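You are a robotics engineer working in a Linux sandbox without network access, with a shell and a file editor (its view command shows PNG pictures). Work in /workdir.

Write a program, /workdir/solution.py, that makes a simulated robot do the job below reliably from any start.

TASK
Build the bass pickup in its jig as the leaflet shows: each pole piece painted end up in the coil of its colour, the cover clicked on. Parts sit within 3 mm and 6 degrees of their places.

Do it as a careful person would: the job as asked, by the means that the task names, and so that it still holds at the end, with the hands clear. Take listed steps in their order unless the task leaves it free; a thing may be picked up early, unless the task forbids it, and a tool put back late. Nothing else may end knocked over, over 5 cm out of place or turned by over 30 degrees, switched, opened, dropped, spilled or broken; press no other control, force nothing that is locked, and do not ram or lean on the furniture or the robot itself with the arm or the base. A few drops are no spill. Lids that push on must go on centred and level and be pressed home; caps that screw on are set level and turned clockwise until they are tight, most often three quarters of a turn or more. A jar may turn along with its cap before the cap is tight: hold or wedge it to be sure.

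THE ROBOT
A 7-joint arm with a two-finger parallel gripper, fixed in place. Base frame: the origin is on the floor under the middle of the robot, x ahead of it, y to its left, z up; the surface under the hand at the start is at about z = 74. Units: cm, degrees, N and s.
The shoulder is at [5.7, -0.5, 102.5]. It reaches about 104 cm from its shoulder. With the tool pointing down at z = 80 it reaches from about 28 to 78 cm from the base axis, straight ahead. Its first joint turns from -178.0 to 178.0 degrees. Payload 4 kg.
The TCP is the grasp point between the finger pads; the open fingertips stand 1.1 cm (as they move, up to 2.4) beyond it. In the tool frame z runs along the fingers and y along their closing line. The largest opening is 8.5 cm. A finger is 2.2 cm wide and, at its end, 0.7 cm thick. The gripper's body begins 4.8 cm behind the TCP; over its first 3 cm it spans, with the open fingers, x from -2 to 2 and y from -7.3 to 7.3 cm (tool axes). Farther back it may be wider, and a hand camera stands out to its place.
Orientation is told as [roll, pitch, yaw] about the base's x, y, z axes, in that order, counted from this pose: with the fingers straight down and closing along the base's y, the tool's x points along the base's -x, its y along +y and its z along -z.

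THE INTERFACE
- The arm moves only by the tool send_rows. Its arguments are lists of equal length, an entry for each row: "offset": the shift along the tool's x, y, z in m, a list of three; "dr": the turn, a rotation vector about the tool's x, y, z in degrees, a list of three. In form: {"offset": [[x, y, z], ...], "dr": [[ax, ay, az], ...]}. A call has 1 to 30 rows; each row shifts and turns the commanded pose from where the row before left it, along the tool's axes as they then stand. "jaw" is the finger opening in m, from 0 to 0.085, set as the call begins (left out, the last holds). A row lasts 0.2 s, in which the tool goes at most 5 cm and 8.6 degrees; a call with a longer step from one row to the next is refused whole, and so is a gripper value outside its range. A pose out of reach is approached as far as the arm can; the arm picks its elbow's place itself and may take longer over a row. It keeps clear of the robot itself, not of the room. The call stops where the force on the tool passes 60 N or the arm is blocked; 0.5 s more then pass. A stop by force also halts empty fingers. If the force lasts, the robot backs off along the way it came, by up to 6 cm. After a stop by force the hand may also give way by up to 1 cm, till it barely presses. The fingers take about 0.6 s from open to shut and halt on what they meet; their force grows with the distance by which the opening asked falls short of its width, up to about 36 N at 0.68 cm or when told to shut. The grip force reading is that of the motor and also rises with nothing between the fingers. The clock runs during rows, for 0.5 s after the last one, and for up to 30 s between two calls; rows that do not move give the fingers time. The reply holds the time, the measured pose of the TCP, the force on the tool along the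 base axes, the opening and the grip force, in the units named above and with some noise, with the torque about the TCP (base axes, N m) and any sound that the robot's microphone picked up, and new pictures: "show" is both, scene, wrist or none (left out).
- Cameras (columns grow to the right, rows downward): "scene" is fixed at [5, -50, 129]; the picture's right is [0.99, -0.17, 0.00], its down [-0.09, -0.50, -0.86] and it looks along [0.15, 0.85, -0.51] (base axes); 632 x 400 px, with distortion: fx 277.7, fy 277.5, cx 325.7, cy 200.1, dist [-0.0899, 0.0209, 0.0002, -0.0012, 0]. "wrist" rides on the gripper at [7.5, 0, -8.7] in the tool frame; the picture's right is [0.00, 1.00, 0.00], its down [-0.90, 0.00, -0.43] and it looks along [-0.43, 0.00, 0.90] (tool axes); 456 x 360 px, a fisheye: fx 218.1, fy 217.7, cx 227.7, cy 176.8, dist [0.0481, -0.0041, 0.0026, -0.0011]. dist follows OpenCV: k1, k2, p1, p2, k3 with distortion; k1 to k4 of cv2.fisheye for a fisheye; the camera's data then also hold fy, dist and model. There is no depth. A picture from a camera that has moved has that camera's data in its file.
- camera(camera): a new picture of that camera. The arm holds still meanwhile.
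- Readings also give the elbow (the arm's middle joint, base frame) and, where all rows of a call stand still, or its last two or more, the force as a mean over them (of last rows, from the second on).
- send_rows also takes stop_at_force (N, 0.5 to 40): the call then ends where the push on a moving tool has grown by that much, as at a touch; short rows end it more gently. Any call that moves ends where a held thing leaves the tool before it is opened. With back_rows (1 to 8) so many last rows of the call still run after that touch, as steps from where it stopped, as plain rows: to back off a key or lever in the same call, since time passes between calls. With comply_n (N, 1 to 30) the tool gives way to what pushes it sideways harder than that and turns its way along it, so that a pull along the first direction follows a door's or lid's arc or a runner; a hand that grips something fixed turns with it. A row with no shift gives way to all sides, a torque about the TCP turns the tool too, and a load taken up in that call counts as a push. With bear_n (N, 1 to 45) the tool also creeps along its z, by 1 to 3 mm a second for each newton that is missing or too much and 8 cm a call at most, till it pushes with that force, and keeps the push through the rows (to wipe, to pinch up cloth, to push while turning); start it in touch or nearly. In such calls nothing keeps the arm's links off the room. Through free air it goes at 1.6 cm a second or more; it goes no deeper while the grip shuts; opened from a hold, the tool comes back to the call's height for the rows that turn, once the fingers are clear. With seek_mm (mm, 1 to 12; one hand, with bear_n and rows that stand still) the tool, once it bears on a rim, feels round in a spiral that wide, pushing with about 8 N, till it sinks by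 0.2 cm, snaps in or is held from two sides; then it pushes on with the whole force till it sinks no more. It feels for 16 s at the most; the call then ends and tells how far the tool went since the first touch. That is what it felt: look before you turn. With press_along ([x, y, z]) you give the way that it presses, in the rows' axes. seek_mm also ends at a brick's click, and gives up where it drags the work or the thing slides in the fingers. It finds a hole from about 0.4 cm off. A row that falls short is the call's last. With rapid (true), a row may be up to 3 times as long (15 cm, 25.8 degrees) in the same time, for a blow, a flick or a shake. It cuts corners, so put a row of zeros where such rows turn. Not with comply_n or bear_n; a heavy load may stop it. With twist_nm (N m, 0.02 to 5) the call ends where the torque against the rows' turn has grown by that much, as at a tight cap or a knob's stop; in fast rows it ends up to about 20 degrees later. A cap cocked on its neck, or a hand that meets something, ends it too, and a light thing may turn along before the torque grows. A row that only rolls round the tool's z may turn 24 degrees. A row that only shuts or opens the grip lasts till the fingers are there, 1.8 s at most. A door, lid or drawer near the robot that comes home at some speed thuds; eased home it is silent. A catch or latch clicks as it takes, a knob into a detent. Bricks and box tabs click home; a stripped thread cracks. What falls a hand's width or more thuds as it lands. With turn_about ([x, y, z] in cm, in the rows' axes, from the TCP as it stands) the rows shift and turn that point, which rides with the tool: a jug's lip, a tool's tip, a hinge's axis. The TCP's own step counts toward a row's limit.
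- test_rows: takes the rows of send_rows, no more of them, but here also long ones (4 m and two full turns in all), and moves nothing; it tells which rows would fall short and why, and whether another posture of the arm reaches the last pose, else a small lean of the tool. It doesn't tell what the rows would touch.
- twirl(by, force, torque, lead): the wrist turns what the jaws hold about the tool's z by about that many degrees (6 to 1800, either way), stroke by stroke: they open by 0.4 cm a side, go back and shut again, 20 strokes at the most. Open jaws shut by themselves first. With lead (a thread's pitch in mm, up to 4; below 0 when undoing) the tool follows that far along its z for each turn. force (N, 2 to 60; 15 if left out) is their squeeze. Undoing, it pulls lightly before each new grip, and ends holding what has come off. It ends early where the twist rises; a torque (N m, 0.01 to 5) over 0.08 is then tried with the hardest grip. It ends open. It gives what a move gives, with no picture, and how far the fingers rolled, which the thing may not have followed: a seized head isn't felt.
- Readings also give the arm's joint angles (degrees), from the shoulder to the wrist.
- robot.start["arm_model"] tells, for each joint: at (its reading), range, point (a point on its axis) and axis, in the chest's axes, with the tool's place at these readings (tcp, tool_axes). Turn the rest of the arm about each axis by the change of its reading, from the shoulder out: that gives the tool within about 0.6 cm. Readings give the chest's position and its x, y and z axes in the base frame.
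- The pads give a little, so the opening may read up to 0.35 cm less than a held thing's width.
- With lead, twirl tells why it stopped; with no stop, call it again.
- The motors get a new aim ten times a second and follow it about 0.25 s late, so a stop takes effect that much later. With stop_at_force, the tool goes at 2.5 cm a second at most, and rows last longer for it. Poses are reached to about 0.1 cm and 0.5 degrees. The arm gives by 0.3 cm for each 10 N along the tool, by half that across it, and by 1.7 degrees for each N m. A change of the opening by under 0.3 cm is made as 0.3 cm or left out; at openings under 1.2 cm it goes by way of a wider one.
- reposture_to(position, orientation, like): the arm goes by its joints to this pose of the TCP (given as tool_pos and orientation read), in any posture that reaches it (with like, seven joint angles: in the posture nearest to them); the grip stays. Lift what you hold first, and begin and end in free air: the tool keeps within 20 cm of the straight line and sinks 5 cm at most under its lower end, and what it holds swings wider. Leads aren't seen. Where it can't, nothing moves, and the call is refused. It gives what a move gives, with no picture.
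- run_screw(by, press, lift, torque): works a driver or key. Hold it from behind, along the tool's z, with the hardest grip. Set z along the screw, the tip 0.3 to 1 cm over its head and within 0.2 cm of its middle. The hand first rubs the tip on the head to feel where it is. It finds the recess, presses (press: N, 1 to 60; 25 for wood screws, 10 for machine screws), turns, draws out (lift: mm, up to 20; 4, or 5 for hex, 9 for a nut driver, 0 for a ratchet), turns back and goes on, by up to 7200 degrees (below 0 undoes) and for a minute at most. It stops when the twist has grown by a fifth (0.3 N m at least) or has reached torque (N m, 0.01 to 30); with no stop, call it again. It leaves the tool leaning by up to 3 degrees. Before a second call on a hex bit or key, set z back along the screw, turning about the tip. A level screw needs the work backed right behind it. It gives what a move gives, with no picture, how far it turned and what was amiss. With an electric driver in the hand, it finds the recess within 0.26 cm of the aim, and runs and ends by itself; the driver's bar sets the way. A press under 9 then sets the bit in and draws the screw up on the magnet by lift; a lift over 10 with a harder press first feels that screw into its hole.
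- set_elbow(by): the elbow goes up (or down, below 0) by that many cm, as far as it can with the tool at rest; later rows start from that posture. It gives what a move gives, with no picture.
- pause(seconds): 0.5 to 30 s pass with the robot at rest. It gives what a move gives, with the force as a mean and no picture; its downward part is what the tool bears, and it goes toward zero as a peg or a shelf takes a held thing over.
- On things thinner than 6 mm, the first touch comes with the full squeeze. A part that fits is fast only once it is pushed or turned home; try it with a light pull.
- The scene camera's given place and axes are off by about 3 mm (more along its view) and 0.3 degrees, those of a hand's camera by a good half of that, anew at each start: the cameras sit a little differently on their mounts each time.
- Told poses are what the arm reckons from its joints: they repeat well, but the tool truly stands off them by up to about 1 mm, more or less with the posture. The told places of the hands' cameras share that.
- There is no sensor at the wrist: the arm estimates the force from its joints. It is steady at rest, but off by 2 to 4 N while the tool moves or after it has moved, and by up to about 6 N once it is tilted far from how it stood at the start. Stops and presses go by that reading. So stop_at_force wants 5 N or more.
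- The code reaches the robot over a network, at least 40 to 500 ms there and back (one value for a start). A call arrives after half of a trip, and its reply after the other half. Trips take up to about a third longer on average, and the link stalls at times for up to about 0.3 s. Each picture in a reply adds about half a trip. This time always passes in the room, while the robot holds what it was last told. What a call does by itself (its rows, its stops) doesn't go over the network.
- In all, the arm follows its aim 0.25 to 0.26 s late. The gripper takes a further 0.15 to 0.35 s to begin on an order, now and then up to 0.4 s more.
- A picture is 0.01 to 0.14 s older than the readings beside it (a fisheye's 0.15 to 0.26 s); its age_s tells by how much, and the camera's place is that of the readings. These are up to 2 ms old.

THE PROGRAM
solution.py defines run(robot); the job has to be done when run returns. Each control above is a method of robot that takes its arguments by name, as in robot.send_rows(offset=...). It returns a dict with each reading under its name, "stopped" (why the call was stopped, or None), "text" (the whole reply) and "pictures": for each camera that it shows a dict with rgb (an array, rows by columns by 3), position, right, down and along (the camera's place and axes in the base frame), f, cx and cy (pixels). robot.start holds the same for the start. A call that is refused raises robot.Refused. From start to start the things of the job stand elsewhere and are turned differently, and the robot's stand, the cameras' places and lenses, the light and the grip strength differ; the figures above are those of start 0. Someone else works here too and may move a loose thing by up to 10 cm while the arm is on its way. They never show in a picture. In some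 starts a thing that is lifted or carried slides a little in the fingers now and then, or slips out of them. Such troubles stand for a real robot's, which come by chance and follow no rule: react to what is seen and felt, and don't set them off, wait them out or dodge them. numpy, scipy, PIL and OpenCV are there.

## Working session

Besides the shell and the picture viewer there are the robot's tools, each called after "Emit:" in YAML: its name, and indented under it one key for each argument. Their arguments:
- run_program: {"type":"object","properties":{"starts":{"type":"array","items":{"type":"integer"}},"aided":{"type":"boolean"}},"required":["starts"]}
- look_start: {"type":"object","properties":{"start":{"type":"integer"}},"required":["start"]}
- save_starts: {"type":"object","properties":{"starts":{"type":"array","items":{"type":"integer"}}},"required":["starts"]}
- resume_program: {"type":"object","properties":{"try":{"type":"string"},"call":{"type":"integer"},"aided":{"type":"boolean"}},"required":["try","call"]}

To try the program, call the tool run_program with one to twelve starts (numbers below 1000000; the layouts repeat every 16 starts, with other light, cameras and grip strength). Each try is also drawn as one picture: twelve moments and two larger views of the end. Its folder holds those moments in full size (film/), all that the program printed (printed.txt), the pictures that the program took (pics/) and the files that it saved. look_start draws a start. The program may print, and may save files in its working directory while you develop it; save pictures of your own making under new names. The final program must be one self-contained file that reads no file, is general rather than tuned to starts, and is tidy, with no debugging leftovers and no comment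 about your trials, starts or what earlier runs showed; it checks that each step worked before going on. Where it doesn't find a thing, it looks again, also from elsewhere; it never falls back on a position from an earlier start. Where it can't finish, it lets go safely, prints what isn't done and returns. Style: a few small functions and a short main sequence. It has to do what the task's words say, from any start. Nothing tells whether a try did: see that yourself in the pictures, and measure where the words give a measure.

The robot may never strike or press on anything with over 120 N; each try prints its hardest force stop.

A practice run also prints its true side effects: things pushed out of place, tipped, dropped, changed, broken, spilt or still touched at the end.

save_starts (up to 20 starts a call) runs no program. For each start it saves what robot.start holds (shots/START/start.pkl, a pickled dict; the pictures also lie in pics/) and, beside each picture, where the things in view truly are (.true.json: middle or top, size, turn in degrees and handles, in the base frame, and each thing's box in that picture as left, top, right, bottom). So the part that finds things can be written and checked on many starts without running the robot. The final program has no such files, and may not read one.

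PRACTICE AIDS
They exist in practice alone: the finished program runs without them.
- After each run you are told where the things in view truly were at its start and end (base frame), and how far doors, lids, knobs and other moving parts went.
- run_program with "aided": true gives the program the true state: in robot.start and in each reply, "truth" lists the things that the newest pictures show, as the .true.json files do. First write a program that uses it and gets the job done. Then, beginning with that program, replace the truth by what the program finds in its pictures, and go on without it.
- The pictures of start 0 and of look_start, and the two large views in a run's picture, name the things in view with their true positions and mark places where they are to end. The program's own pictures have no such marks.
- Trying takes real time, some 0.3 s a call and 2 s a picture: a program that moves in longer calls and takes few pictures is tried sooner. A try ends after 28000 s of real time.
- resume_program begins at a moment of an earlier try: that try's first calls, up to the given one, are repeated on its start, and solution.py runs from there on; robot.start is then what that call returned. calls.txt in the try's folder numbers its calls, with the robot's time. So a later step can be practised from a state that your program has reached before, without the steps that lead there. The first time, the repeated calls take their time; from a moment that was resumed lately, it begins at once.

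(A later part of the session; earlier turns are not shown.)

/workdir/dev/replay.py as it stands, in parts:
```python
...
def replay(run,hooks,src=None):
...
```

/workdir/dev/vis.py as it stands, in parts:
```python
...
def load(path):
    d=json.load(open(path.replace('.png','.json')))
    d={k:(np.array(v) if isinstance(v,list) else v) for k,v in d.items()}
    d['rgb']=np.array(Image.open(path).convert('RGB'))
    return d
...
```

Emit:
run_program:
  starts: [144,157,158,159,146,150,151,156,153,147]
  aided: true

```text
start 144: the program ran to its end; ended at 1228 s after 620 calls; force stops 0; side effects: none; picture: runs/037_start144/film.png
truly, at the start (base frame, cm): red pickup coil middle [64.3, -24.6, 75.5], turned -80.0 degrees; blue pickup coil middle [69.5, -27.5, 75.5], turned -86.0 degrees; pickup cover middle [75.5, -23.1, 75.6], turned -84.0 degrees
truly, at the end (base frame, cm): red pickup coil middle [69.9, -7.0, 77.6], turned -90.0 degrees; red tipped pole piece middle [69.9, -4.1, 77.9], turned -89.0 degrees; red tipped pole piece middle [69.9, -6.0, 77.9], turned -90.0 degrees; red tipped pole piece middle [69.9, -8.0, 77.9], turned -86.0 degrees; red tipped pole piece middle [69.9, -9.9, 77.9], turned -89.0 degrees; blue pickup coil middle [72.2, -7.0, 77.6], turned -90.0 degrees; blue tipped pole piece middle [72.2, -4.1, 77.9], turned 135.0 degrees; blue tipped pole piece middle [72.2, -6.0, 77.9], turned -90.0 degrees; blue tipped pole piece middle [72.2, -8.0, 77.9], turned -90.0 degrees; blue tipped pole piece middle [72.2, -9.9, 77.9], turned -89.0 degrees; pickup cover middle [71.0, -7.0, 77.8], turned -90.0 degrees; pickup base plate middle [71.0, -7.0, 77.2], turned -90.0 degrees; pickup jig middle [71.0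, -7.0, 75.6], turned -90.0 degrees; pole rack middle [71.1, 14.1, 74.7], turned -90.0 degrees; pickup leaflet middle [96.7, -6.2, 87.3], turned -89.0 degrees; coil board middle [71.0, -27.0, 74.4], turned -90.0 degrees
seeks 3 sounds [(611, 'snap')] [(61, 'set_pole', 'injected drop'), (120, 'set_pole', 'injected drop'), (209, 'set_pole', 'injected drop'), (228, 'set_down', 'the held thing left the tool'), (244, 'jaws', 'the held thing left the tool'), (382, 'set_pole', 'the held thing left the tool')] cpu 85

start 157: the program ran to its end; ended at 1323 s after 671 calls; force stops 0; side effects: none; picture: runs/037_start157/film.png
truly, at the start (base frame, cm): red pickup coil middle [54.9, -10.4, 75.4], turned -158.0 degrees; blue pickup coil middle [64.5, -17.5, 75.5], turned -86.0 degrees; pickup cover middle [73.9, -14.8, 75.6], turned -124.0 degrees; pole rack middle [66.0, 24.6, 74.7], turned -92.0 degrees; pickup base plate middle [66.0, 3.0, 77.2], turned -90.0 degrees; pickup jig middle [66.0, 3.0, 75.6], turned -90.0 degrees
truly, at the end (base frame, cm): red pickup coil middle [64.9, 2.9, 77.6], turned 90.0 degrees; red tipped pole piece middle [64.9, 3.9, 77.9], turned -97.0 degrees; red tipped pole piece middle [64.9, 5.8, 77.9], turned -96.0 degrees; red tipped pole piece middle [64.9, 0.0, 77.9], turned -96.0 degrees; red tipped pole piece middle [64.9, 2.0, 77.9], turned -97.0 degrees; blue pickup coil middle [67.2, 2.9, 77.6], turned -90.0 degrees; blue tipped pole piece middle [67.2, 3.9, 77.9], turned -105.0 degrees; blue tipped pole piece middle [67.2, 5.8, 77.9], turned -96.0 degrees; blue tipped pole piece middle [67.2, 0.1, 77.9], turned 15.0 degrees; blue tipped pole piece middle [67.3, 2.0, 77.9], turned 105.0 degrees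; pickup cover middle [66.1, 3.0, 77.8], turned 90.0 degrees; pickup base plate middle [66.1, 3.0, 77.2], turned -90.0 degrees; pickup jig middle [66.0, 3.0, 75.6], turned -90.0 degrees; pole rack middle [66.0, 24.8, 74.7], turned -92.0 degrees; pickup leaflet middle [90.3, 8.8, 87.3], turned -91.0 degrees; coil board middle [66.0, -17.0, 74.4], turned -90.0 degrees
seeks 0 sounds [(664, 'snap')] [(79, 'set_pole', 'the held thing left the tool'), (262, 'set_pole', 'injected drop'), (356, 'set_pole', 'injected drop')] cpu 116

start 158: the program ran to its end; ended at 961 s after 470 calls; force stops 0; side effects: none; picture: runs/037_start158/film.png
truly, at the start (base frame, cm): red pickup coil middle [52.9, -26.8, 75.5], turned -91.0 degrees; red tipped pole piece middle [58.0, 20.0, 75.8], turned -90.0 degrees; red tipped pole piece middle [58.0, 8.0, 75.8], turned -90.0 degrees; red tipped pole piece middle [64.0, 16.0, 75.8], turned -90.0 degrees; red tipped pole piece middle [64.0, 12.0, 75.8], turned -90.0 degrees; blue pickup coil middle [59.2, -21.2, 75.5], turned 98.0 degrees; blue tipped pole piece middle [58.0, 16.0, 75.8], turned -90.0 degrees; blue tipped pole piece middle [58.0, 12.0, 75.8], turned -90.0 degrees; blue tipped pole piece middle [64.0, 20.0, 75.8], turned -90.0 degrees; blue tipped pole piece middle [64.0, 8.0, 75.8], turned -90.0 degrees; pickup cover middle [66.8, -29.0, 75.6], turned 1.0 degrees; pickup base plate middle [61.0, -7.0, 77.2], turned -90.0 degrees; pickup jig middle [61.0, -7.0, 75.6], turned -90.0 degrees; pole rack middle [61.0, 14.0, 74.7], turned -90.0 degrees; coil board middle [60.4, -26.9, 74.4], turned -87.0 degrees; pickup leaflet middle [84.8, -16.8, 87.3], turned -87.0 degrees
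truly, at the end (base frame, cm): red pickup coil middle [59.9, -7.0, 77.6], turned -89.0 degrees; red tipped pole piece middle [59.9, -6.1, 77.9], turned -90.0 degrees; red tipped pole piece middle [59.9, -4.1, 77.9], turned -112.0 degrees; red tipped pole piece middle [59.9, -8.0, 77.9], turned -89.0 degrees; red tipped pole piece middle [60.0, -9.9, 77.9], turned -90.0 degrees; blue pickup coil middle [62.2, -7.0, 77.6], turned 90.0 degrees; blue tipped pole piece middle [62.2, -4.1, 77.9], turned -90.0 degrees; blue tipped pole piece middle [62.2, -6.0, 77.9], turned 87.0 degrees; blue tipped pole piece middle [62.2, -8.0, 77.9], turned -90.0 degrees; blue tipped pole piece middle [62.2, -9.9, 77.9], turned -91.0 degrees; pickup cover middle [61.0, -7.0, 77.8], turned -89.0 degrees; pickup base plate middle [61.0, -7.0, 77.2], turned -90.0 degrees; pickup jig middle [61.0, -7.0, 75.6], turned -90.0 degrees; pole rack middle [61.0, 13.9, 74.7], turned -90.0 degrees; pickup leaflet middle [84.8, -16.8, 87.3], turned -87.0 degrees; coil board middle [60.4, -26.9, 74.4], turned -87.0 degrees
seeks 2 sounds [(460, 'snap')] [(76, 'set_pole', 'injected drop'), (165, 'set_pole', 'injected drop'), (246, 'set_pole', 'injected drop'), (461, 'press_cover', 'the held thing left the tool')] cpu 58

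start 159: the program ran to its end; ended at 878 s after 438 calls; force stops 0; side effects: none; picture: runs/037_start159/film.png
truly, at the start (base frame, cm): red pickup coil middle [52.2, -15.6, 75.5], turned 82.0 degrees; red tipped pole piece middle [58.0, 35.0, 75.8], turned -90.0 degrees; red tipped pole piece middle [58.0, 23.0, 75.8], turned -90.0 degrees; red tipped pole piece middle [64.0, 31.0, 75.8], turned -90.0 degrees; red tipped pole piece middle [64.0, 27.0, 75.8], turned -90.0 degrees; blue pickup coil middle [59.5, -12.5, 75.5], turned -86.0 degrees; blue tipped pole piece middle [58.0, 31.0, 75.8], turned -90.0 degrees; blue tipped pole piece middle [58.0, 27.0, 75.8], turned -90.0 degrees; blue tipped pole piece middle [64.0, 35.0, 75.8], turned -90.0 degrees; blue tipped pole piece middle [64.0, 23.0, 75.8], turned -90.0 degrees; pickup cover middle [69.6, -12.9, 75.6], turned 98.0 degrees; coil board middle [61.0, -12.0, 74.4], turned -90.0 degrees; pickup base plate middle [61.0, 8.0, 77.2], turned -90.0 degrees
truly, at the end (base frame, cm): red pickup coil middle [59.9, 8.0, 77.6], turned 91.0 degrees; red tipped pole piece middle [59.9, 8.9, 77.9], turned -90.0 degrees; red tipped pole piece middle [59.9, 10.9, 77.9], turned -90.0 degrees; red tipped pole piece middle [59.9, 5.1, 77.9], turned -90.0 degrees; red tipped pole piece middle [60.0, 7.0, 77.9], turned -90.0 degrees; blue pickup coil middle [62.2, 7.9, 77.6], turned -90.0 degrees; blue tipped pole piece middle [62.2, 8.9, 77.9], turned -90.0 degrees; blue tipped pole piece middle [62.2, 10.9, 77.9], turned -90.0 degrees; blue tipped pole piece middle [62.2, 5.0, 77.9], turned -90.0 degrees; blue tipped pole piece middle [62.2, 6.9, 77.9], turned 103.0 degrees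; pickup cover middle [61.1, 8.0, 77.8], turned 90.0 degrees; pickup base plate middle [61.1, 8.0, 77.2], turned -90.0 degrees; pickup jig middle [61.0, 8.0, 75.6], turned -90.0 degrees; pole rack middle [61.0, 29.0, 74.7], turned -90.0 degrees; pickup leaflet middle [85.5, 5.1, 87.3], turned -93.0 degrees; coil board middle [61.0, -12.0, 74.4], turned -90.0 degrees
seeks 0 sounds [(429, 'snap')] [(91, 'set_pole', 'injected drop'), (235, 'set_pole', 'injected drop'), (324, 'set_pole', 'injected drop')] cpu 54

start 146: the program ran to its end; ended at 1157 s after 485 calls; force stops 0; side effects: none; picture: runs/037_start146/film.png
truly, at the start (base frame, cm): red pickup coil middle [54.9, -8.6, 75.1], turned -140.0 degrees; red tipped pole piece middle [63.0, 30.0, 75.8], turned -90.0 degrees; blue pickup coil middle [73.0, -16.9, 75.5], turned 139.0 degrees; blue tipped pole piece middle [63.0, 26.0, 75.8], turned -90.0 degrees; pickup cover middle [66.0, -9.3, 75.5], turned 179.0 degrees; coil board middle [66.0, -17.0, 74.4], turned -90.0 degrees; pickup base plate middle [66.0, 3.0, 77.2], turned -90.0 degrees
truly, at the end (base frame, cm): red pickup coil middle [64.9, 3.1, 77.6], turned 90.0 degrees; red tipped pole piece middle [64.9, 4.0, 77.9], turned -91.0 degrees; red tipped pole piece middle [65.0, 6.0, 77.9], turned -91.0 degrees; red tipped pole piece middle [64.9, 0.2, 77.9], turned -91.0 degrees; red tipped pole piece middle [64.9, 2.1, 77.9], turned -90.0 degrees; blue pickup coil middle [67.2, 3.1, 77.6], turned 90.0 degrees; blue tipped pole piece middle [67.2, 4.0, 77.9], turned -104.0 degrees; blue tipped pole piece middle [67.2, 6.0, 77.9], turned -91.0 degrees; blue tipped pole piece middle [67.2, 0.2, 77.9], turned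 15.0 degrees; blue tipped pole piece middle [67.2, 2.1, 77.9], turned -90.0 degrees; pickup cover middle [66.1, 3.0, 77.8], turned 90.0 degrees; pickup base plate middle [66.1, 3.0, 77.2], turned -90.0 degrees; pickup jig middle [66.0, 3.0, 75.6], turned -90.0 degrees; pole rack middle [66.0, 24.0, 74.7], turned -90.0 degrees; pickup leaflet middle [90.8, 4.4, 87.3], turned -95.0 degrees; coil board middle [65.9, -17.0, 74.4], turned -90.0 degrees
seeks 1 sounds [(476, 'snap')] [(19, 'carry_in', 'the held thing left the tool'), (91, 'set_pole', 'injected drop'), (203, 'set_pole', 'injected drop'), (319, 'set_pole', 'injected drop'), (445, 'drag', 'the force on the tool change')] cpu 79

start 150: the program ran to its end; ended at 1211 s after 635 calls; force stops 0; side effects: none; picture: runs/037_start150/film.png
truly, at the start (base frame, cm): red pickup coil middle [63.5, -31.5, 75.5], turned -94.0 degrees; red tipped pole piece middle [68.0, 15.0, 75.8], turned -90.0 degrees; red tipped pole piece middle [68.0, 3.0, 75.8], turned -90.0 degrees; red tipped pole piece middle [74.0, 11.0, 75.8], turned -90.0 degrees; red tipped pole piece middle [74.0, 7.0, 75.8], turned -90.0 degrees; blue pickup coil middle [69.5, -32.5, 75.5], turned -86.0 degrees; blue tipped pole piece middle [68.0, 11.0, 75.8], turned -90.0 degrees; blue tipped pole piece middle [68.0, 7.0, 75.8], turned -90.0 degrees; blue tipped pole piece middle [74.0, 15.0, 75.8], turned -90.0 degrees; blue tipped pole piece middle [74.0, 3.0, 75.8], turned -90.0 degrees; pickup cover middle [77.4, -35.1, 75.6], turned 60.0 degrees
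truly, at the end (base frame, cm): red pickup coil middle [69.9, -12.1, 77.6], turned -90.0 degrees; red tipped pole piece middle [69.9, -11.1, 77.9], turned -85.0 degrees; red tipped pole piece middle [69.9, -9.2, 77.9], turned -92.0 degrees; red tipped pole piece middle [69.9, -15.0, 77.9], turned 156.0 degrees; red tipped pole piece middle [69.9, -13.1, 77.9], turned -15.0 degrees; blue pickup coil middle [72.2, -12.1, 77.6], turned -90.0 degrees; blue tipped pole piece middle [72.2, -9.1, 77.9], turned -90.0 degrees; blue tipped pole piece middle [72.2, -11.1, 77.9], turned -90.0 degrees; blue tipped pole piece middle [72.2, -15.0, 77.9], turned -90.0 degrees; blue tipped pole piece middle [72.2, -13.0, 77.9], turned -107.0 degrees; pickup cover middle [71.0, -12.1, 77.8], turned -90.0 degrees; pickup base plate middle [71.0, -12.1, 77.2], turned -90.0 degrees; pickup jig middle [71.0, -12.0, 75.6], turned -90.0 degrees; pole rack middle [71.0, 9.0, 74.7], turned -90.0 degrees; pickup leaflet middle [93.5, -10.2, 87.3], turned -90.0 degrees; coil board middle [71.0, -32.0, 74.4], turned -90.0 degrees
seeks 3 sounds [(625, 'snap')] [(160, 'set_pole', 'injected drop'), (317, 'set_down', 'the held thing left the tool'), (375, 'set_pole', 'injected drop'), (405, 'set_down', 'the held thing left the tool'), (478, 'set_pole', 'injected drop'), (582, 'drag', 'the force on the tool change'), (593, 'drag', 'the force on the tool change'), (626, 'press_cover', 'the held thing left the tool')] cpu 108

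start 151: the program ran to its end; ended at 997 s after 481 calls; force stops 0; side effects: none; picture: runs/037_start151/film.png
truly, at the start (base frame, cm): red pickup coil middle [53.5, -31.5, 75.5], turned -94.0 degrees; blue pickup coil middle [59.5, -32.5, 75.5], turned -86.0 degrees; pickup cover middle [67.0, -32.0, 75.6], turned -95.0 degrees; coil board middle [61.0, -32.0, 74.4], turned -90.0 degrees
truly, at the end (base frame, cm): red pickup coil middle [59.9, -11.9, 77.6], turned -90.0 degrees; red tipped pole piece middle [59.9, -11.0, 77.9], turned -90.0 degrees; red tipped pole piece middle [60.0, -9.1, 77.9], turned -90.0 degrees; red tipped pole piece middle [59.9, -12.9, 77.9], turned -91.0 degrees; red tipped pole piece middle [59.9, -14.8, 77.9], turned -89.0 degrees; blue pickup coil middle [62.2, -11.9, 77.6], turned -90.0 degrees; blue tipped pole piece middle [62.2, -10.9, 77.9], turned -2.0 degrees; blue tipped pole piece middle [62.2, -9.0, 77.9], turned 4.0 degrees; blue tipped pole piece middle [62.2, -14.8, 77.9], turned -90.0 degrees; blue tipped pole piece middle [62.2, -12.9, 77.9], turned -90.0 degrees; pickup cover middle [61.0, -12.0, 77.8], turned -90.0 degrees; pickup base plate middle [61.0, -12.0, 77.2], turned -90.0 degrees; pickup jig middle [61.0, -12.0, 75.6], turned -90.0 degrees; pole rack middle [61.0, 9.0, 74.7], turned -90.0 degrees; pickup leaflet middle [84.8, -19.6, 87.3], turned -87.0 degrees; coil board middle [61.0, -32.0, 74.4], turned -90.0 degrees
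seeks 3 sounds [(471, 'snap')] [(64, 'set_pole', 'injected drop'), (123, 'set_pole', 'injected drop'), (227, 'set_pole', 'injected drop'), (472, 'press_cover', 'the held thing left the tool')] cpu 62

start 156: the program ran to its end; ended at 1270 s after 585 calls; force stops 0; side effects: none; picture: runs/037_start156/film.png
truly, at the start (base frame, cm): red pickup coil middle [63.5, -26.5, 75.5], turned -94.0 degrees; blue pickup coil middle [69.5, -27.5, 75.5], turned -86.0 degrees; pickup cover middle [79.8, -25.2, 75.6], turned 95.0 degrees; pole rack middle [71.0, 14.0, 74.7], turned -90.0 degrees
truly, at the end (base frame, cm): red pickup coil middle [69.9, -7.0, 77.6], turned -90.0 degrees; red tipped pole piece middle [70.0, -6.1, 77.9], turned -91.0 degrees; red tipped pole piece middle [69.9, -4.1, 77.9], turned -91.0 degrees; red tipped pole piece middle [70.0, -8.0, 77.9], turned -70.0 degrees; red tipped pole piece middle [70.0, -10.0, 77.9], turned 133.0 degrees; blue pickup coil middle [72.2, -7.0, 77.6], turned -90.0 degrees; blue tipped pole piece middle [72.2, -4.1, 77.9], turned -90.0 degrees; blue tipped pole piece middle [72.2, -6.0, 77.9], turned -89.0 degrees; blue tipped pole piece middle [72.2, -8.0, 77.9], turned -90.0 degrees; blue tipped pole piece middle [72.2, -9.9, 77.9], turned -90.0 degrees; pickup cover middle [71.0, -7.0, 77.8], turned 90.0 degrees; pickup base plate middle [71.0, -7.0, 77.2], turned -90.0 degrees; pickup jig middle [71.0, -7.0, 75.6], turned -90.0 degrees; pole rack middle [71.0, 13.9, 74.7], turned -90.0 degrees; pickup leaflet middle [96.0, -9.5, 87.3], turned -90.0 degrees; coil board middle [71.0, -27.0, 74.4], turned -90.0 degrees
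seeks 1 sounds [(575, 'snap')] [(153, 'set_pole', 'injected drop'), (216, 'set_pole', 'the held thing left the tool'), (381, 'set_pole', 'injected drop'), (440, 'set_pole', 'injected drop'), (543, 'drag', 'the force on the tool change'), (576, 'press_cover', 'the held thing left the tool')] cpu 90

start 153: the program ran to its end; ended at 881 s after 455 calls; force stops 0; side effects: none; picture: runs/037_start153/film.png
truly, at the start (base frame, cm): red pickup coil middle [54.2, -22.8, 75.5], turned 26.0 degrees; red tipped pole piece middle [58.0, 25.0, 75.8], turned -90.0 degrees; red tipped pole piece middle [58.0, 13.0, 75.8], turned -90.0 degrees; red tipped pole piece middle [64.0, 21.0, 75.8], turned -90.0 degrees; red tipped pole piece middle [64.0, 17.0, 75.8], turned -90.0 degrees; blue pickup coil middle [60.9, -13.7, 75.2], turned -10.0 degrees; blue tipped pole piece middle [58.0, 21.0, 75.8], turned -90.0 degrees; blue tipped pole piece middle [58.0, 17.0, 75.8], turned -90.0 degrees; blue tipped pole piece middle [64.0, 25.0, 75.8], turned -90.0 degrees; blue tipped pole piece middle [64.0, 13.0, 75.8], turned -90.0 degrees; pickup cover middle [67.1, -24.9, 75.6], turned -49.0 degrees; coil board middle [61.0, -22.0, 74.4], turned -90.0 degrees; pickup base plate middle [61.0, -2.0, 77.2], turned -90.0 degrees; pickup jig middle [61.0, -2.0, 75.6], turned -90.0 degrees; pickup leaflet middle [85.3, -7.9, 87.3], turned -84.0 degrees
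truly, at the end (base frame, cm): red pickup coil middle [59.9, -1.9, 77.6], turned -90.0 degrees; red tipped pole piece middle [59.9, -1.0, 77.9], turned -90.0 degrees; red tipped pole piece middle [59.9, 1.0, 77.9], turned -90.0 degrees; red tipped pole piece middle [59.9, -2.9, 77.9], turned -90.0 degrees; red tipped pole piece middle [60.0, -4.8, 77.9], turned -90.0 degrees; blue pickup coil middle [62.2, -1.9, 77.6], turned -90.0 degrees; blue tipped pole piece middle [62.2, -1.0, 77.9], turned -90.0 degrees; blue tipped pole piece middle [62.2, 0.9, 77.9], turned -89.0 degrees; blue tipped pole piece middle [62.2, -4.9, 77.9], turned 109.0 degrees; blue tipped pole piece middle [62.2, -2.9, 77.9], turned -119.0 degrees; pickup cover middle [61.0, -2.0, 77.8], turned -90.0 degrees; pickup base plate middle [61.0, -2.0, 77.2], turned -90.0 degrees; pickup jig middle [61.0, -2.0, 75.6], turned -90.0 degrees; pole rack middle [61.0, 19.0, 74.7], turned -90.0 degrees; pickup leaflet middle [85.3, -7.9, 87.3], turned -84.0 degrees; coil board middle [61.0, -22.0, 74.4], turned -90.0 degrees
seeks 4 sounds [(445, 'snap')] [(97, 'set_pole', 'injected drop'), (193, 'set_pole', 'injected drop'), (297, 'set_pole', 'injected drop'), (320, 'set_down', 'the force on the tool change'), (446, 'press_cover', 'the held thing left the tool')] cpu 59

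start 147: the program ran to its end; ended at 1074 s after 529 calls; force stops 0; side effects: none; picture: runs/037_start147/film.png
truly, at the start (base frame, cm): red pickup coil middle [57.2, -8.8, 75.5], turned 115.0 degrees; blue pickup coil middle [66.5, -11.3, 75.5], turned -63.0 degrees; pickup cover middle [75.1, -7.4, 75.6], turned 72.0 degrees; pickup base plate middle [66.0, 8.0, 77.2], turned -90.0 degrees; pickup jig middle [66.0, 8.0, 75.6], turned -90.0 degrees; pole rack middle [66.3, 29.9, 74.7], turned -94.0 degrees
truly, at the end (base frame, cm): red pickup coil middle [64.9, 7.9, 77.6], turned 91.0 degrees; red tipped pole piece middle [64.9, 10.9, 77.9], turned -134.0 degrees; red tipped pole piece middle [64.9, 8.9, 77.9], turned -171.0 degrees; red tipped pole piece middle [65.0, 5.1, 77.9], turned -104.0 degrees; red tipped pole piece middle [64.9, 7.0, 77.9], turned -70.0 degrees; blue pickup coil middle [67.2, 7.9, 77.6], turned -90.0 degrees; blue tipped pole piece middle [67.2, 8.9, 77.9], turned -101.0 degrees; blue tipped pole piece middle [67.2, 10.9, 77.9], turned -101.0 degrees; blue tipped pole piece middle [67.2, 5.1, 77.9], turned -102.0 degrees; blue tipped pole piece middle [67.2, 7.0, 77.9], turned -101.0 degrees; pickup cover middle [66.1, 8.0, 77.8], turned 90.0 degrees; pickup base plate middle [66.1, 8.0, 77.2], turned -90.0 degrees; pickup jig middle [66.0, 8.0, 75.6], turned -90.0 degrees; pole rack middle [66.3, 29.9, 74.7], turned -94.0 degrees; pickup leaflet middle [90.6, 10.3, 87.3], turned -88.0 degrees; coil board middle [66.0, -12.0, 74.4], turned -90.0 degrees
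seeks 2 sounds [(520, 'snap')] [(125, 'set_pole', 'injected drop'), (155, 'set_pole', 'the held thing left the tool'), (260, 'set_pole', 'injected drop'), (347, 'set_pole', 'the held thing left the tool'), (421, 'set_pole', 'injected drop')] cpu 70
```

```bash
cd /workdir/dev; python3 judge.py 037 | sed -E 's/slips \[.*\] snap/snap/'; grep -E "^(22[2-9]|23[0-9]|24[0-6]) " ../runs/037_start144/trace.txt | cut -c1-220
```

```text
037_start144 OK 11 t=1228 calls 615 snap [(611, 16.8)] seeks 3 miss 2 ins- 0 oor 0 []
037_start146 OK 11 t=1156 calls 480 snap [(476, 17.4)] seeks 1 miss 1 ins- 0 oor 0 []
037_start147 OK 11 t=1074 calls 524 snap [(520, 18.6)] seeks 2 miss 0 ins- 0 oor 0 []
037_start150 OK 11 t=1210 calls 630 snap [(625, 11.9)] seeks 3 miss 4 ins- 2 oor 0 []
037_start151 OK 11 t=996 calls 476 snap [(471, 15.7)] seeks 3 miss 0 ins- 0 oor 0 []
037_start153 OK 11 t=881 calls 450 snap [(445, 17.2)] seeks 4 miss 1 ins- 0 oor 0 []
037_start156 OK 11 t=1270 calls 580 snap [(575, 17.3)] seeks 1 miss 1 ins- 0 oor 0 []
037_start157 OK 11 t=1323 calls 668 snap [(664, 14.5)] seeks 0 miss 11 ins- 0 oor 0 []
037_start158 OK 11 t=960 calls 465 snap [(460, 19.1)] seeks 2 miss 0 ins- 0 oor 0 []
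037_start159 OK 11 t=878 calls 433 snap [(429, 12.5)] seeks 0 miss 1 ins- 0 oor 0 []
222 look<view<measure_pole P [57.87, -4.1, 85.82] [0.1, 0.0, 179.9] F [0.8, -1.0, 0.6] w 8.51 t 457.0
223 look<view<measure_pole P [69.87, -2.19, 85.76] [-0.1, 0.0, -90.1] F [-0.1, -1.0, 0.7] w 8.51 t 460.7
224 move_pole<stand_up<fill_coil  [69.59, -4.23, 83.64] [0.0, -0.1, -140.5] F [-0.3, 0.8, 0.9] w 2.05 t 464.0
225 close_on<move_pole<stand_up  [69.63, -4.25, 81.11] [0.0, -0.1, -140.4] F [0.1, 0.2, 1.6] w 2.05 t 466.4
226 jaws<close_on<move_pole  [69.63, -4.25, 81.15] [0.0, -0.1, -140.4] F [0.1, 0.1, 2.1] w 0.82 t 468.2
227 set_down<move_pole<stand_up  [69.63, -4.26, 83.63] [0.1, -0.1, -140.4] F [0.2, 0.1, -2.0] w 0.82 t 469.4
228 set_down<move_pole<stand_up  [64.66, -1.18, 83.58] [0.3, -0.1, -120.2] F [1.1, 0.0, -0.6] w 0.0 t 470.7 stopped in row 4: the held thing left the tool; the commanded pose is now the measured one
229 jaws<let_go<set_down  [64.65, -1.18, 83.53] [0.2, -0.1, -120.2] F [0.8, 0.0, -0.4] w 0.99 t 472.5
230 let_go<set_down<move_pole  [64.63, -1.21, 85.64] [0.3, -0.1, -120.2] F [-0.4, 0.9, -1.4] w 0.99 t 473.7
231 look<watch<changed_spots P [69.93, -7.09, 88.02] [-0.3, 20.0, 179.8] F [-1.2, 0.8, -0.3] w 8.48 t 476.5
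232 look<watch<changed_spots P [69.92, 4.02, 88.0] [0.2, 20.0, -179.8] F [-0.6, -0.3, -0.8] w 8.48 t 478.1
233 look<watch<changed_spots P [69.92, 14.97, 87.98] [0.2, 20.0, -179.8] F [0.6, 0.3, 0.6] w 8.48 t 479.8
234 look<watch<changed_spots P [56.99, 14.96, 87.98] [0.2, 20.1, -179.8] F [0.3, -0.3, -0.6] w 8.48 t 481.7
235 look<watch<changed_spots P [56.89, 3.95, 87.98] [0.0, 20.1, 179.8] F [0.1, 0.3, -0.6] w 8.48 t 483.5
236 look<watch<changed_spots P [56.94, -7.1, 87.91] [0.0, 20.1, 179.8] F [-0.2, 0.2, -0.3] w 8.48 t 485.2
237 look<view<measure_pole P [66.71, -3.98, 84.04] [-0.1, 0.1, 90.2] F [-1.5, -0.7, -0.3] w 8.48 t 491.2
238 look<view<measure_pole P [62.78, -2.04, 84.09] [-0.1, -0.1, 180.0] F [-0.1, -0.2, 0.4] w 8.48 t 494.9
239 look<view<measure_pole P [54.69, -2.09, 84.1] [-0.1, 0.0, 180.0] F [1.0, 0.0, -0.2] w 8.48 t 496.6
240 look<view<measure_pole P [66.72, 0.05, 84.08] [0.1, -0.1, -89.8] F [-1.3, -0.5, 0.5] w 8.48 t 500.2
241 move_pole<stand_up<fill_coil  [66.72, -1.87, 83.32] [-0.2, 0.0, -132.4] F [0.3, 1.2, -0.8] w 8.48 t 503.2
242 move_pole<stand_up<fill_coil  [66.72, -1.85, 81.99] [-0.2, 0.0, -132.4] F [-0.1, 0.1, 0.0] w 1.55 t 504.8
243 close_on<move_pole<stand_up  [66.67, -1.85, 79.47] [-0.2, 0.0, -132.4] F [0.8, 0.2, 0.8] w 1.55 t 507.1
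244 jaws<close_on<move_pole  [66.63, -1.77, 79.5] [-0.2, 0.0, -132.3] F [-1.0, 1.0, 1.6] w 0.0 t 508.5 stopped in row 3: the held thing left the tool; the commanded pose is now the measured one
245 jaws<close_on<move_pole  [66.6, -1.76, 79.55] [-0.3, 0.0, -132.3] F [-1.6, 2.6, 0.8] w 1.68 t 510.3
246 close_on<move_pole<stand_up  [66.71, -1.94, 81.96] [-0.2, 0.0, -132.4] F [0.6, 0.1, -0.8] w 1.58 t 511.1
```

```bash
cd /workdir/dev; python3 brief.py 037_start157 76 270 | cut -c1-330
```

```text
77 jaws<close_on<pick_pole 63.09 26.78 78.57 w 0.95   | close_on  -> True ; pick_pole blue coil -> (-0.01 0.00 1.67 yaw 0.0 tilt 0.1)
79 set_pole<fill_coil<fill_ 63.07 26.73 83.33 w 0.0 row 1: the held thing left the  |  [blueP [63.2, 26.5, 75.9] -109 t26]
80 jaws<let_go<set_pole 63.06 26.74 83.32 w 1.0   | 
100 look<view<measure_pole 63.78 27.81 83.03 w 8.53   | measure_pole blue coil -> [63.34, 26.58, 76.63] [-0.24, -0.01, -0.97] ; best_grip  -> -26.30 (63.34 26.58 79.30 yaw 1.7 tilt 0.0) 2.06
107 close_on<move_pole<stand 63.34 26.61 81.82 w 2.08   | close_on  -> False
125 look<view<measure_pole 63.76 27.9 83.05 w 8.53   | measure_pole blue coil -> [63.44, 26.52, 76.64] [-0.21, 0.0, -0.98] ; best_grip  -> -24.30 (64.44 26.50 79.30 yaw -0.9 tilt 0.0) 2.06
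132 close_on<move_pole<stand 64.36 26.5 81.67 w 2.08   | close_on  -> False
150 look<view<measure_pole 63.75 27.69 83.01 w 8.47   | measure_pole blue coil -> [63.4, 26.48, 76.63] [-0.2, 0.0, -0.98] ; best_grip  -> -22.76 (62.44 26.48 79.19 yaw -0.3 tilt 10.0) 2.06
157 close_on<move_pole<stand 62.43 26.45 81.7 w 2.08   | close_on  -> False
175 look<view<measure_pole 63.7 27.77 83.03 w 8.53   | measure_pole blue coil -> [63.42, 26.5, 76.61] [-0.2, 0.02, -0.98] ; best_grip  -> -22.68 (64.48 25.71 79.07 yaw 127.6 tilt 10.0) 2.08
182 close_on<move_pole<stand 64.48 25.78 81.53 w 2.08   | close_on  -> False
200 look<view<measure_pole 63.57 27.84 83.06 w 8.53   | measure_pole blue coil -> [63.3, 26.57, 76.64] [-0.18, 0.16, -0.97] ; best_grip  -> -21.81 (63.08 27.48 79.22 yaw -64.3 tilt 10.0) 2.11
207 close_on<move_pole<stand 63.12 27.4 81.83 w 2.08   | close_on  -> False
225 look<view<measure_pole 63.75 27.67 83.02 w 8.53   | measure_pole blue coil -> [63.35, 26.52, 76.61] [-0.18, 0.18, -0.97] ; best_grip  -> -20.74 (63.35 25.61 79.12 yaw 43.9 tilt 20.0) 2.09
232 close_on<move_pole<stand 63.27 25.53 81.56 w 2.08   | close_on  -> False
239 look<watch<changed_spots 51.98 3.07 88.07 w 8.53   | stand_up blue coil -> None
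244 jaws<close_on<pick_pole 63.1 26.74 78.55 w 0.93   | close_on  -> True ; pick_pole blue coil -> (0.02 0.00 1.65 yaw -0.1 tilt 0.2)
250 insert<set_pole<fill_coi 67.13 3.96 81.35 w 0.93   | insert  -> True [blueP [67.2, 3.9, 78.6] -106 t1]
251 jaws<let_go<set_pole 67.13 3.97 81.45 w 1.8   |  [blueP [67.2, 3.9, 77.9] -105 t0]
259 jaws<close_on<pick_pole 68.84 18.49 78.59 w 0.95   | close_on  -> True ; pick_pole blue coil -> (0.03 0.00 1.69 yaw -0.1 tilt 0.1)
262 set_pole<fill_coil<fill_ 67.11 2.02 83.28 w 0.0 injected drop  |  [blueP [68.8, 10.4, 77.1] 7 t89]
263 jaws<let_go<set_pole 67.12 2.02 83.28 w 1.0   | 
```

```bash
cd /workdir/dev; sed -n '/^76 /,/^110 /p' ../runs/037_start157/trace.txt | grep -v "look<watch" | cut -c1-200; python3 - <<'E'
import pickle,numpy as np
L=pickle.load(open('/workdir/runs/037_start157/log.pkl','rb'))
last=None
for i in range(72,246):
    for t in L[i].get('truth') or []:
        if 'blue tipped' in t['name'] and abs(t['centre'][0]-63.2)<1.5 and abs(t['centre'][1]-26.6)<1.5:
            k=(t['centre'],t['tilt'])
            if k!=last: print(i,t['centre'],t['tilt'],t.get('turn'))
            last=k
E
cat showlog.py
```

```text
76 close_on<pick_pole<fill_coil  [63.08, 26.77, 78.54] [0.0, 0.1, -179.9] F [-0.9, 1.0, 1.0] w 2.45 t 169.0
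77 jaws<close_on<pick_pole  [63.09, 26.78, 78.57] [-0.1, 0.1, -180.0] F [-0.7, 1.0, 1.3] w 0.95 t 170.9
    close_on  -> True
    pick_pole blue coil -> (-0.01 0.00 1.67 yaw 0.0 tilt 0.1)
78 set_pole<fill_coil<fill_coil  [63.07, 26.73, 81.11] [0.0, 0.1, -179.9] F [-0.4, -0.1, -1.8] w 0.95 t 172.1
79 set_pole<fill_coil<fill_coil  [63.07, 26.73, 83.33] [-0.1, 0.1, -180.0] F [0.2, -0.7, -0.5] w 0.0 t 173.4 stopped in row 1: the held thing left the tool; the commanded pose is now the measured one
80 jaws<let_go<set_pole  [63.06, 26.74, 83.32] [-0.1, 0.1, -180.0] F [0.1, -0.6, -0.4] w 1.0 t 175.2
81 let_go<set_pole<fill_coil  [63.04, 26.7, 85.41] [-0.1, 0.1, -180.0] F [-1.0, -1.1, -1.8] w 1.0 t 176.4
82 look<view<filled_holes P [67.14, 3.07, 83.83] [0.1, 0.1, -179.8] F [0.5, -1.7, -0.5] w 8.53 t 178.8
83 look<view<filled_holes P [60.63, 3.11, 83.89] [0.1, 0.2, -179.8] F [0.2, -0.6, -0.2] w 8.53 t 180.3
    fit blue coil -> (67.16 3.05 78.32 yaw -90.3 tilt 0.0) 0.93
90 look<view<measure_pole  [63.8, 23.93, 83.32] [-0.2, 0.0, 89.9] F [-0.5, 0.1, -2.0] w 8.53 t 197.7
91 look<view<measure_pole P [63.79, 23.92, 83.01] [-0.2, 0.1, 90.0] F [-0.5, 0.1, -1.7] w 8.53 t 198.9
92 look<view<measure_pole  [63.8, 23.94, 83.38] [-0.3, 0.0, 90.0] F [-0.3, 0.4, -2.1] w 8.53 t 199.8
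93 look<view<measure_pole  [59.8, 25.87, 83.32] [0.0, 0.3, 179.9] F [0.7, -0.1, 0.2] w 8.53 t 203.0
94 look<view<measure_pole P [59.79, 25.87, 82.97] [0.0, 0.2, 179.7] F [0.8, 0.3, 0.6] w 8.53 t 204.2
95 look<view<measure_pole  [59.77, 25.86, 83.34] [0.0, 0.3, 179.7] F [0.5, -0.2, -0.2] w 8.53 t 205.1
96 look<view<measure_pole  [51.73, 25.91, 83.31] [0.0, 0.0, -179.8] F [-1.1, -0.3, -0.5] w 8.53 t 206.5
97 look<view<measure_pole P [51.75, 25.89, 82.95] [0.0, -0.1, -179.8] F [-1.6, -0.8, -0.5] w 8.53 t 207.8
98 look<view<measure_pole  [51.77, 25.91, 83.29] [0.0, 0.0, -179.9] F [-0.9, -1.0, -1.7] w 8.53 t 208.7
99 look<view<measure_pole  [63.78, 27.88, 83.22] [-0.1, 0.2, -89.8] F [-0.6, -0.5, -0.6] w 8.53 t 211.9
100 look<view<measure_pole P [63.78, 27.81, 83.03] [0.0, 0.2, -90.0] F [-0.5, -0.3, 0.2] w 8.53 t 213.1
    fit_pole  -> [63.34, 26.58, 76.63] [-0.24, -0.01, -0.97] 0.56
    measure_pole blue coil -> [63.34, 26.58, 76.63] [-0.24, -0.01, -0.97]
    best_grip  -> -26.30 (63.34 26.58 79.30 yaw 1.7 tilt 0.0) 2.06
101 move_pole<stand_up<fill_coil  [63.78, 27.84, 83.25] [0.0, 0.2, -90.0] F [-0.3, 0.0, -0.2] w 8.53 t 215.2
102 move_pole<stand_up<fill_coil  [63.37, 26.62, 83.33] [-0.2, -0.1, -178.3] F [2.0, 0.3, -1.1] w 8.53 t 218.5
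103 move_pole<stand_up<fill_coil  [63.35, 26.56, 81.8] [-0.2, -0.1, -178.2] F [0.1, -0.7, -1.2] w 2.08 t 220.2
104 close_on<move_pole<stand_up  [63.32, 26.56, 79.27] [-0.2, -0.1, -178.2] F [0.5, -0.6, 1.7] w 2.08 t 222.6
105 jaws<close_on<move_pole  [63.34, 26.56, 79.38] [-0.2, -0.1, -178.2] F [1.1, -0.5, 3.0] w 0.0 t 224.8
106 jaws<close_on<move_pole  [63.35, 26.55, 79.29] [-0.2, -0.1, -178.2] F [0.7, -0.9, 0.6] w 2.08 t 226.6
107 close_on<move_pole<stand_up  [63.34, 26.61, 81.82] [-0.2, 0.0, -178.2] F [1.0, -0.9, -0.7] w 2.08 t 227.6
    close_on  -> False
72 [63.1, 26.7, 75.8] 0 None
77 [63.1, 26.8, 75.9] 2 None
78 [63.0, 26.7, 78.4] 2 None
79 [63.2, 26.5, 75.9] 26 None
105 [63.3, 26.6, 75.9] 22 None
106 [63.2, 26.5, 75.9] 26 None
130 [63.2, 26.5, 75.9] 25 None
155 [63.2, 26.5, 75.9] 23 None
156 [63.2, 26.4, 75.9] 26 None
180 [63.3, 26.5, 75.9] 25 None
181 [63.2, 26.5, 75.9] 22 None
230 [63.1, 26.6, 75.9] 2 None
231 [63.2, 26.7, 75.8] 0 None
244 [63.2, 26.7, 75.9] 1 None
245 [63.1, 26.7, 78.3] 1 None
import sys; sys.path.insert(0,'/workdir/dev')
from vis import *
from PIL import ImageDraw
run=sys.argv[1]; idx=[int(i) for i in sys.argv[2].split(',')]
crop=tuple(map(int,sys.argv[3].split(','))) if len(sys.argv)>3 else (0,0,456,360)
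sc=float(sys.argv[4]) if len(sys.argv)>4 else 1; cols=int(sys.argv[5]) if len(sys.argv)>5 else 4
L=logs(run); ims=[]
for i in idx:
    a=L[i]['pictures']['wrist']['rgb']; a=(255*(a/255.)**.8).astype(np.uint8)
    im=Image.fromarray(a).crop(crop); im=im.resize((int(im.width*sc),int(im.height*sc)),Image.BICUBIC).rotate(180); ImageDraw.Draw(im).text((3,3),str(i),fill=(255,255,0)); ims.append(im)
w,h=ims[0].size; M=Image.new('RGB',(w*cols,h*((len(ims)+cols-1)//cols)))
for k,im in enumerate(ims): M.paste(im,((k%cols)*w,(k//cols)*h))
M.save('/tmp/m1.png')
```

```bash
cd /workdir/dev; python3 showlog.py 037_start157 91,94,97,100 128,40,328,240 1.6 4; cat drops.py | head -60; cat dropset.py | head -60
```

```text
def run(robot):
    arm, places = Arm(robot), {}
    rng = np.random.default_rng(int(abs(robot.start['joint angles'][6]) * 10) + 5)
    overview(arm, places, SURVEYS[0])
    locate(arm, places, RACK, measure_rack)
    locate(arm, places, PLATE, measure_plate)
    for coil in (BLUE_COIL, RED_COIL):
        mount_coil(arm, places, coil)
    pickle.dump((arm.white, arm.mount, {p.name: T for p, T in places.items()}), open('state.pkl', 'wb'))
    drop_view(arm, places)
    for k, (coil, x) in enumerate(product((BLUE_COIL, RED_COIL), POLE_X)):
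        try:
            if k in (0, 1):
                set_pole(arm, places, coil, x)
                continue
            held = pick_pole(arm, places, coil)
            if held is None:
                continue
            seat = seat_of(places, coil) @ frame((x, 0, .7))
            goal = raised(frame(seat[:3, 3]), 2.7) @ inv(held)
            arm.move(raised(arm.aim, CLEAR - arm.aim[2, 3]))
            f = rng.uniform(0., .85)
            arm.move(frame(f * (goal - arm.aim)[:3, 3]) @ arm.aim)
            arm.move(goal, jaw=.03)
            drop_view(arm, places)
        except Unfinished as e:
            print(e)
def drop_view(arm, places):
    x, y = places[PLATE][:2, 3]
    for dx, dy in ((-1, -2), (-1, 10), (-1, 22), (-15, 22), (-15, 10), (-15, -2)):
        arm.look(hand((x + dx, y + dy, TABLE + 10), 180, (15, 0)), 8.5)
import pickle
import sys,pickle,glob,numpy as np
sys.path.insert(0,'/workdir/dev')
from sol import *
from PIL import Image, ImageDraw
def axis_of(t):
    return t['tilt']
def rounds(pattern='016_*'):
    for run in sorted(glob.glob('/workdir/runs/'+pattern)):
        L=pickle.load(open(run+'/log.pkl','rb')); white,mount,pl=pickle.load(open(run+'/state.pkl','rb'))
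        idx=[i for i,r in enumerate(L) if 'drop_view' in r.get('tag','') and 'wrist' in r.get('pictures',{})]
        R=[]
        for k in range(0,len(idx),6):
            ii=idx[k:k+6]; T=[]
            for i in ii[::-1]:
                for t in L[i]['truth']:
                    if 'pole p' in t['name'] and all(norm(np.subtract(t['centre'],u['centre']))>.6 for u in T): T.append(t)
            R.append(([Shot(L[i],white,mount) for i in ii],T,ii))
        yield run[-2:],R,{p:pl[p.name] for p in HEIGHTS if p.name in pl}
def cases():
    for run,R,places in rounds():
        for k in range(1,len(R)):
            new=[t for t in R[k][1] if all(norm(np.subtract(t['centre'],u['centre']))>.3 for u in R[k-1][1])]
            gone=[t for t in R[k-1][1] if all(norm(np.subtract(t['centre'],u['centre']))>.3 for u in R[k][1])]
            yield f'{run}.{k}',R[k-1][0],R[k][0],new,gone,places,R[k][1]
if __name__=='__main__':
    for name,a,b,new,gone,places,T in cases():
        d=[inv(x.told)@y.told for x,y in zip(a,b)]
        print(name,'dpos %.2f dang %.2f'%(max(norm(q[:3,3]) for q in d),max(norm(turn_of(q)) for q in d)),[((np.array(t['centre'])-(*places[PLATE][:2,3],0)).round(1).tolist(),t['yaw'],t['tilt']) for t in new],len(gone))
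```

View /tmp/m1.png

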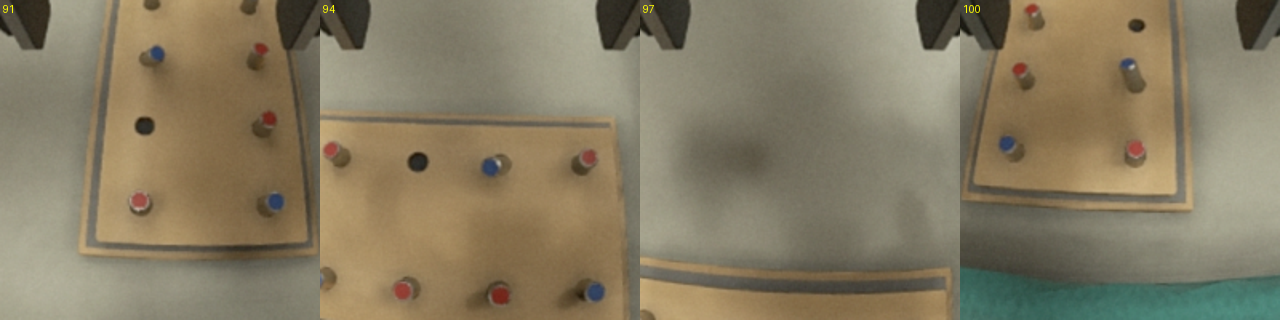

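```bash
cd /workdir/dev; cat > nat.py <<'E'
import pickle,glob,sys,numpy as np,re
for d in sorted(glob.glob('/workdir/runs/'+sys.argv[1]+'_start*')):
    try: L=pickle.load(open(d+'/log.pkl','rb'))
    except: continue
    for i,r in enumerate(L):
        if r.get('stopped') and 'left the tool' in r['stopped'] and not r['tag'].startswith(('press','jaws')):
            print(d.split('/')[-1],i,r['tag'][:28],r['stopped'][11:17],'w',L[i-1]['width'],'from',L[i-1]['tool_pos'],'at',r['tool_pos'])
E
python3 nat.py '0[123]*' | cut -c1-150
```

```text
014_start32 41 look<carry_in<mount_coil row 3: w 2.09 from [69.79, -7.03, 83.28] at [69.81, -6.96, 82.43]
014_start32 54 look<set_pole row 5: w 0.96 from [68.1, 12.09, 83.28] at [71.54, -1.66, 83.2]
014_start34 161 look<set_pole row 5: w 0.96 from [69.04, 26.03, 83.33] at [66.49, 9.45, 83.32]
016_start42 170  row 4: w 0.97 from [68.9, 21.03, 83.43] at [67.05, 9.21, 83.61]
020_start65 185 carry_in<mount_cover row 3: w 5.08 from [73.45, -17.72, 77.76] at [73.43, -17.7, 80.26]
020_start68 42 look<carry_in<mount_coil row 1: w 1.17 from [58.63, -29.91, 83.28] at [58.69, -29.69, 83.37]
021_start79 21 look<carry_in<mount_coil row 4: w 2.12 from [59.58, -12.47, 83.27] at [60.92, -2.39, 83.33]
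022_start97 21 look<carry_in<mount_coil row 13 w 2.08 from [58.57, -21.22, 83.3] at [64.3, -8.47, 83.37]
023_start121 40 carry_in<mount_coil row 3: w 2.08 from [54.21, -22.9, 78.13] at [54.13, -22.89, 80.67]
025_start114 46 look<carry_in<mount_coil row 1: w 2.13 from [66.92, 2.99, 82.74] at [67.0, 2.94, 82.73]
025_start115 41 carry_in<mount_coil row 3: w 2.12 from [66.98, -2.3, 79.11] at [67.07, -3.5, 81.32]
025_start124 19 carry_in<mount_coil row 3: w 2.08 from [69.52, -27.49, 78.03] at [69.58, -27.5, 80.58]
025_start97 55 carry_in<mount_coil row 3: w 2.12 from [58.29, -11.87, 77.51] at [58.46, -10.87, 79.85]
032_start133 53 look<carry_in<mount_coil row 1: w 2.07 from [69.77, -19.74, 83.15] at [69.98, -18.7, 83.12]
032_start140 155 set_pole<fill_coil<fill_coil row 1: w 0.97 from [74.07, 15.95, 80.92] at [74.07, 15.96, 83.25]
037_start144 228 set_down<move_pole<stand_up row 4: w 0.82 from [69.63, -4.26, 83.63] at [64.66, -1.18, 83.58]
037_start144 382 set_pole<fill_coil<fill_coil row 1: w 0.96 from [57.44, 3.42, 80.34] at [57.46, 3.44, 83.23]
037_start146 19 carry_in<mount_coil<build row 3: w 2.08 from [73.01, -16.93, 78.01] at [73.08, -16.95, 80.55]
037_start147 155 set_pole<fill_coil<fill_coil row 7: w 0.95 from [63.73, 36.02, 83.23] at [64.81, 14.54, 83.26]
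037_start147 347 set_pole<fill_coil<fill_coil row 3: w 0.92 from [52.37, 18.55, 83.24] at [61.05, 11.89, 83.2]
037_start150 317 set_down<move_pole<stand_up row 3: w 0.93 from [57.69, -3.55, 76.46] at [57.68, -3.61, 78.94]
037_start150 405 set_down<move_pole<stand_up row 3: w 0.93 from [57.56, -1.62, 83.23] at [57.52, -1.55, 77.36]
037_start156 216 set_pole<fill_coil<fill_coil row 1: w 0.95 from [73.93, 11.97, 81.16] at [73.91, 11.98, 83.32]
037_start157 79 set_pole<fill_coil<fill_coil row 1: w 0.95 from [63.07, 26.73, 81.11] at [63.07, 26.73, 83.33]
```

```bash
cd /workdir/dev; cat replay.py | head -50; cat ed.py; cat brief.py | head -40
```

```text
"""replay(run, hooks): runs the try's own program on its logged replies; hooks: name -> f(args, kwargs, result, index)"""
import pickle,os,sys,io,contextlib
class End(BaseException): pass
class Robot:
    class Refused(Exception): pass
    def __init__(s,L): s.L=L; s.i=0; s.start=L[0]
    def __getattr__(s,n):
        def g(**k):
            s.i+=1
            if s.i>=len(s.L): raise End()
            return s.L[s.i]
        return g
def replay(run,hooks,src=None):
    d=f'/workdir/runs/{run}/'; L=pickle.load(open(d+'log.pkl','rb'))
    code=open(src or d+'solution.py').read().split('# ---- development trace')[0]
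    G={'__name__':'m'}; exec(code,G); rb=Robot(L)
    for n,h in hooks.items():
        def w(*a,_f=G[n],_h=h,**k):
            r=_f(*a,**k); _h(a,k,r,rb.i); return r
        G[n]=w
    try: G['run'](rb)
    except End: pass
    return L,G
def sub(old,new,path='/workdir/dev/sol.py'):
    s=open(path).read(); assert s.count(old)==1,(s.count(old),old); open(path,'w').write(s.replace(old,new))
def func(name,new,path='/workdir/dev/sol.py'):
    import ast
    s=open(path).read(); lines=s.split('\n')
    n=[n for n in ast.walk(ast.parse(s)) if isinstance(n,(ast.FunctionDef,ast.ClassDef)) and n.name==name]; assert len(n)==1,(name,len(n)); n=n[0]
    first=min([n.lineno]+[d.lineno for d in n.decorator_list])
    body=new.strip('\n').split('\n') if new.strip() else []
    lines[first-1:n.end_lineno+(0 if body else 2 if n.col_offset==0 else 1)]=body
    open(path,'w').write('\n'.join(lines))
import sys,pickle,glob,numpy as np
run=glob.glob('/workdir/runs/*'+sys.argv[1])[-1] if '_' in sys.argv[1] else sorted(glob.glob('/workdir/runs/*_start'+sys.argv[1]))[-1]
L=pickle.load(open(run+'/log.pkl','rb')); a,b=(int(sys.argv[2]),int(sys.argv[3])) if len(sys.argv)>3 else (0,9999)
notes={}; k=0
for l in open(run+'/trace.txt'):
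    if l[0].isdigit(): k=int(l.split()[0])
    else: notes.setdefault(k,[]).append(l.strip())
prev=[]; pend={}
for i,r in enumerate(L[:b+1]):
    for t in r.get('truth',[]):
        if any(w in t['name'] for w in ('p coil','cover','pole p','base plate')):
            n=(t['name'].replace('pickup ','').replace(' tipped pole piece','P'),np.array(t['centre']),t['yaw'],t['tilt'])
            if not any(n[0]==p[0] and np.linalg.norm(n[1]-p[1])<.25 and abs(n[3]-p[3])<6 for p in prev[-40:]):
                prev.append(n); pend[n[0]]=n
    ns=[n for n in notes.get(i,[]) if n.split()[0] not in ('fit','search','fit_pole','carry_in') or '-v' in sys.argv]
    if (ns or r.get('stopped') or r.get('heard') or r.get('tag','').startswith('jaws<let_go')) :
        if i>=a: print(i,r.get('tag','')[:24],*r.get('tool_pos',()),'w',r.get('width'),str(r['stopped'] or '').replace('stopped in ','')[:30],r.get('heard',''),'|',' ; '.join(ns),*[f'[{n[0]} {n[1].tolist()} {n[2]:.0f} t{n[3]}]' for n in pend.values()])
        pend={}
```

```bash
cd /workdir/dev; nproc; cat > fpset.py <<'E'
import sys,glob,pickle,numpy as np
from replay import replay
from multiprocessing import Pool
def one(run):
    out=[]
    def h(a,k,r,i):
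        shots,guess,solids=a[:3]
        out.append(dict(run=run,i=i,shots=[dict(s.__dict__) for s in shots],guess=guess,solids=[(tuple(p),T) for p,T in solids],old=r))
    L,G=replay(run,{'fit_pole':h})
    for o in out:
        T=[t for j in range(o['i'],o['i']-12,-1) for t in L[j].get('truth') or [] if 'pole p' in t['name']]
        T0=[]
        for t in T:
            if all(np.linalg.norm(np.subtract(t['centre'],u['centre']))>.6 for u in T0): T0.append(t)
        o['truth']=min(T0,key=lambda t:np.linalg.norm((t['centre']-o['guess'])[:2])) if T0 else None
    return out
if __name__=='__main__':
    runs=[d.split('/')[-1] for d in sorted(glob.glob(f'/workdir/runs/{sys.argv[1]}_start*'))]
    S=sum(Pool(4).map(one,runs,1),[]); pickle.dump(S,open(f'/tmp/fp{sys.argv[1]}.pkl','wb')); print(len(S))
E
export OMP_NUM_THREADS=1; time python3 fpset.py 037; python3 - <<'E'
import pickle,numpy as np
S=pickle.load(open('/tmp/fp037.pkl','rb'))
print(S[0]['truth'])
for o in S:
    t=o['truth']; m,a,s=o['old']
    e=m-t['centre']; tilt=np.degrees(np.arccos(a[2]))
    if np.linalg.norm(e)>.25 or s<.5: print(o['run'][4:],o['i'],t['centre'],t['tilt'],'guess',(o['guess']-t['centre']).round(1),'err',e.round(2),'tilt %.0f s %.2f'%(tilt,s))
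E
```

```text
2
Still running in the background as job /tmp/bash_jobs.1000/cdc9d7557641 (pid 8077).
```

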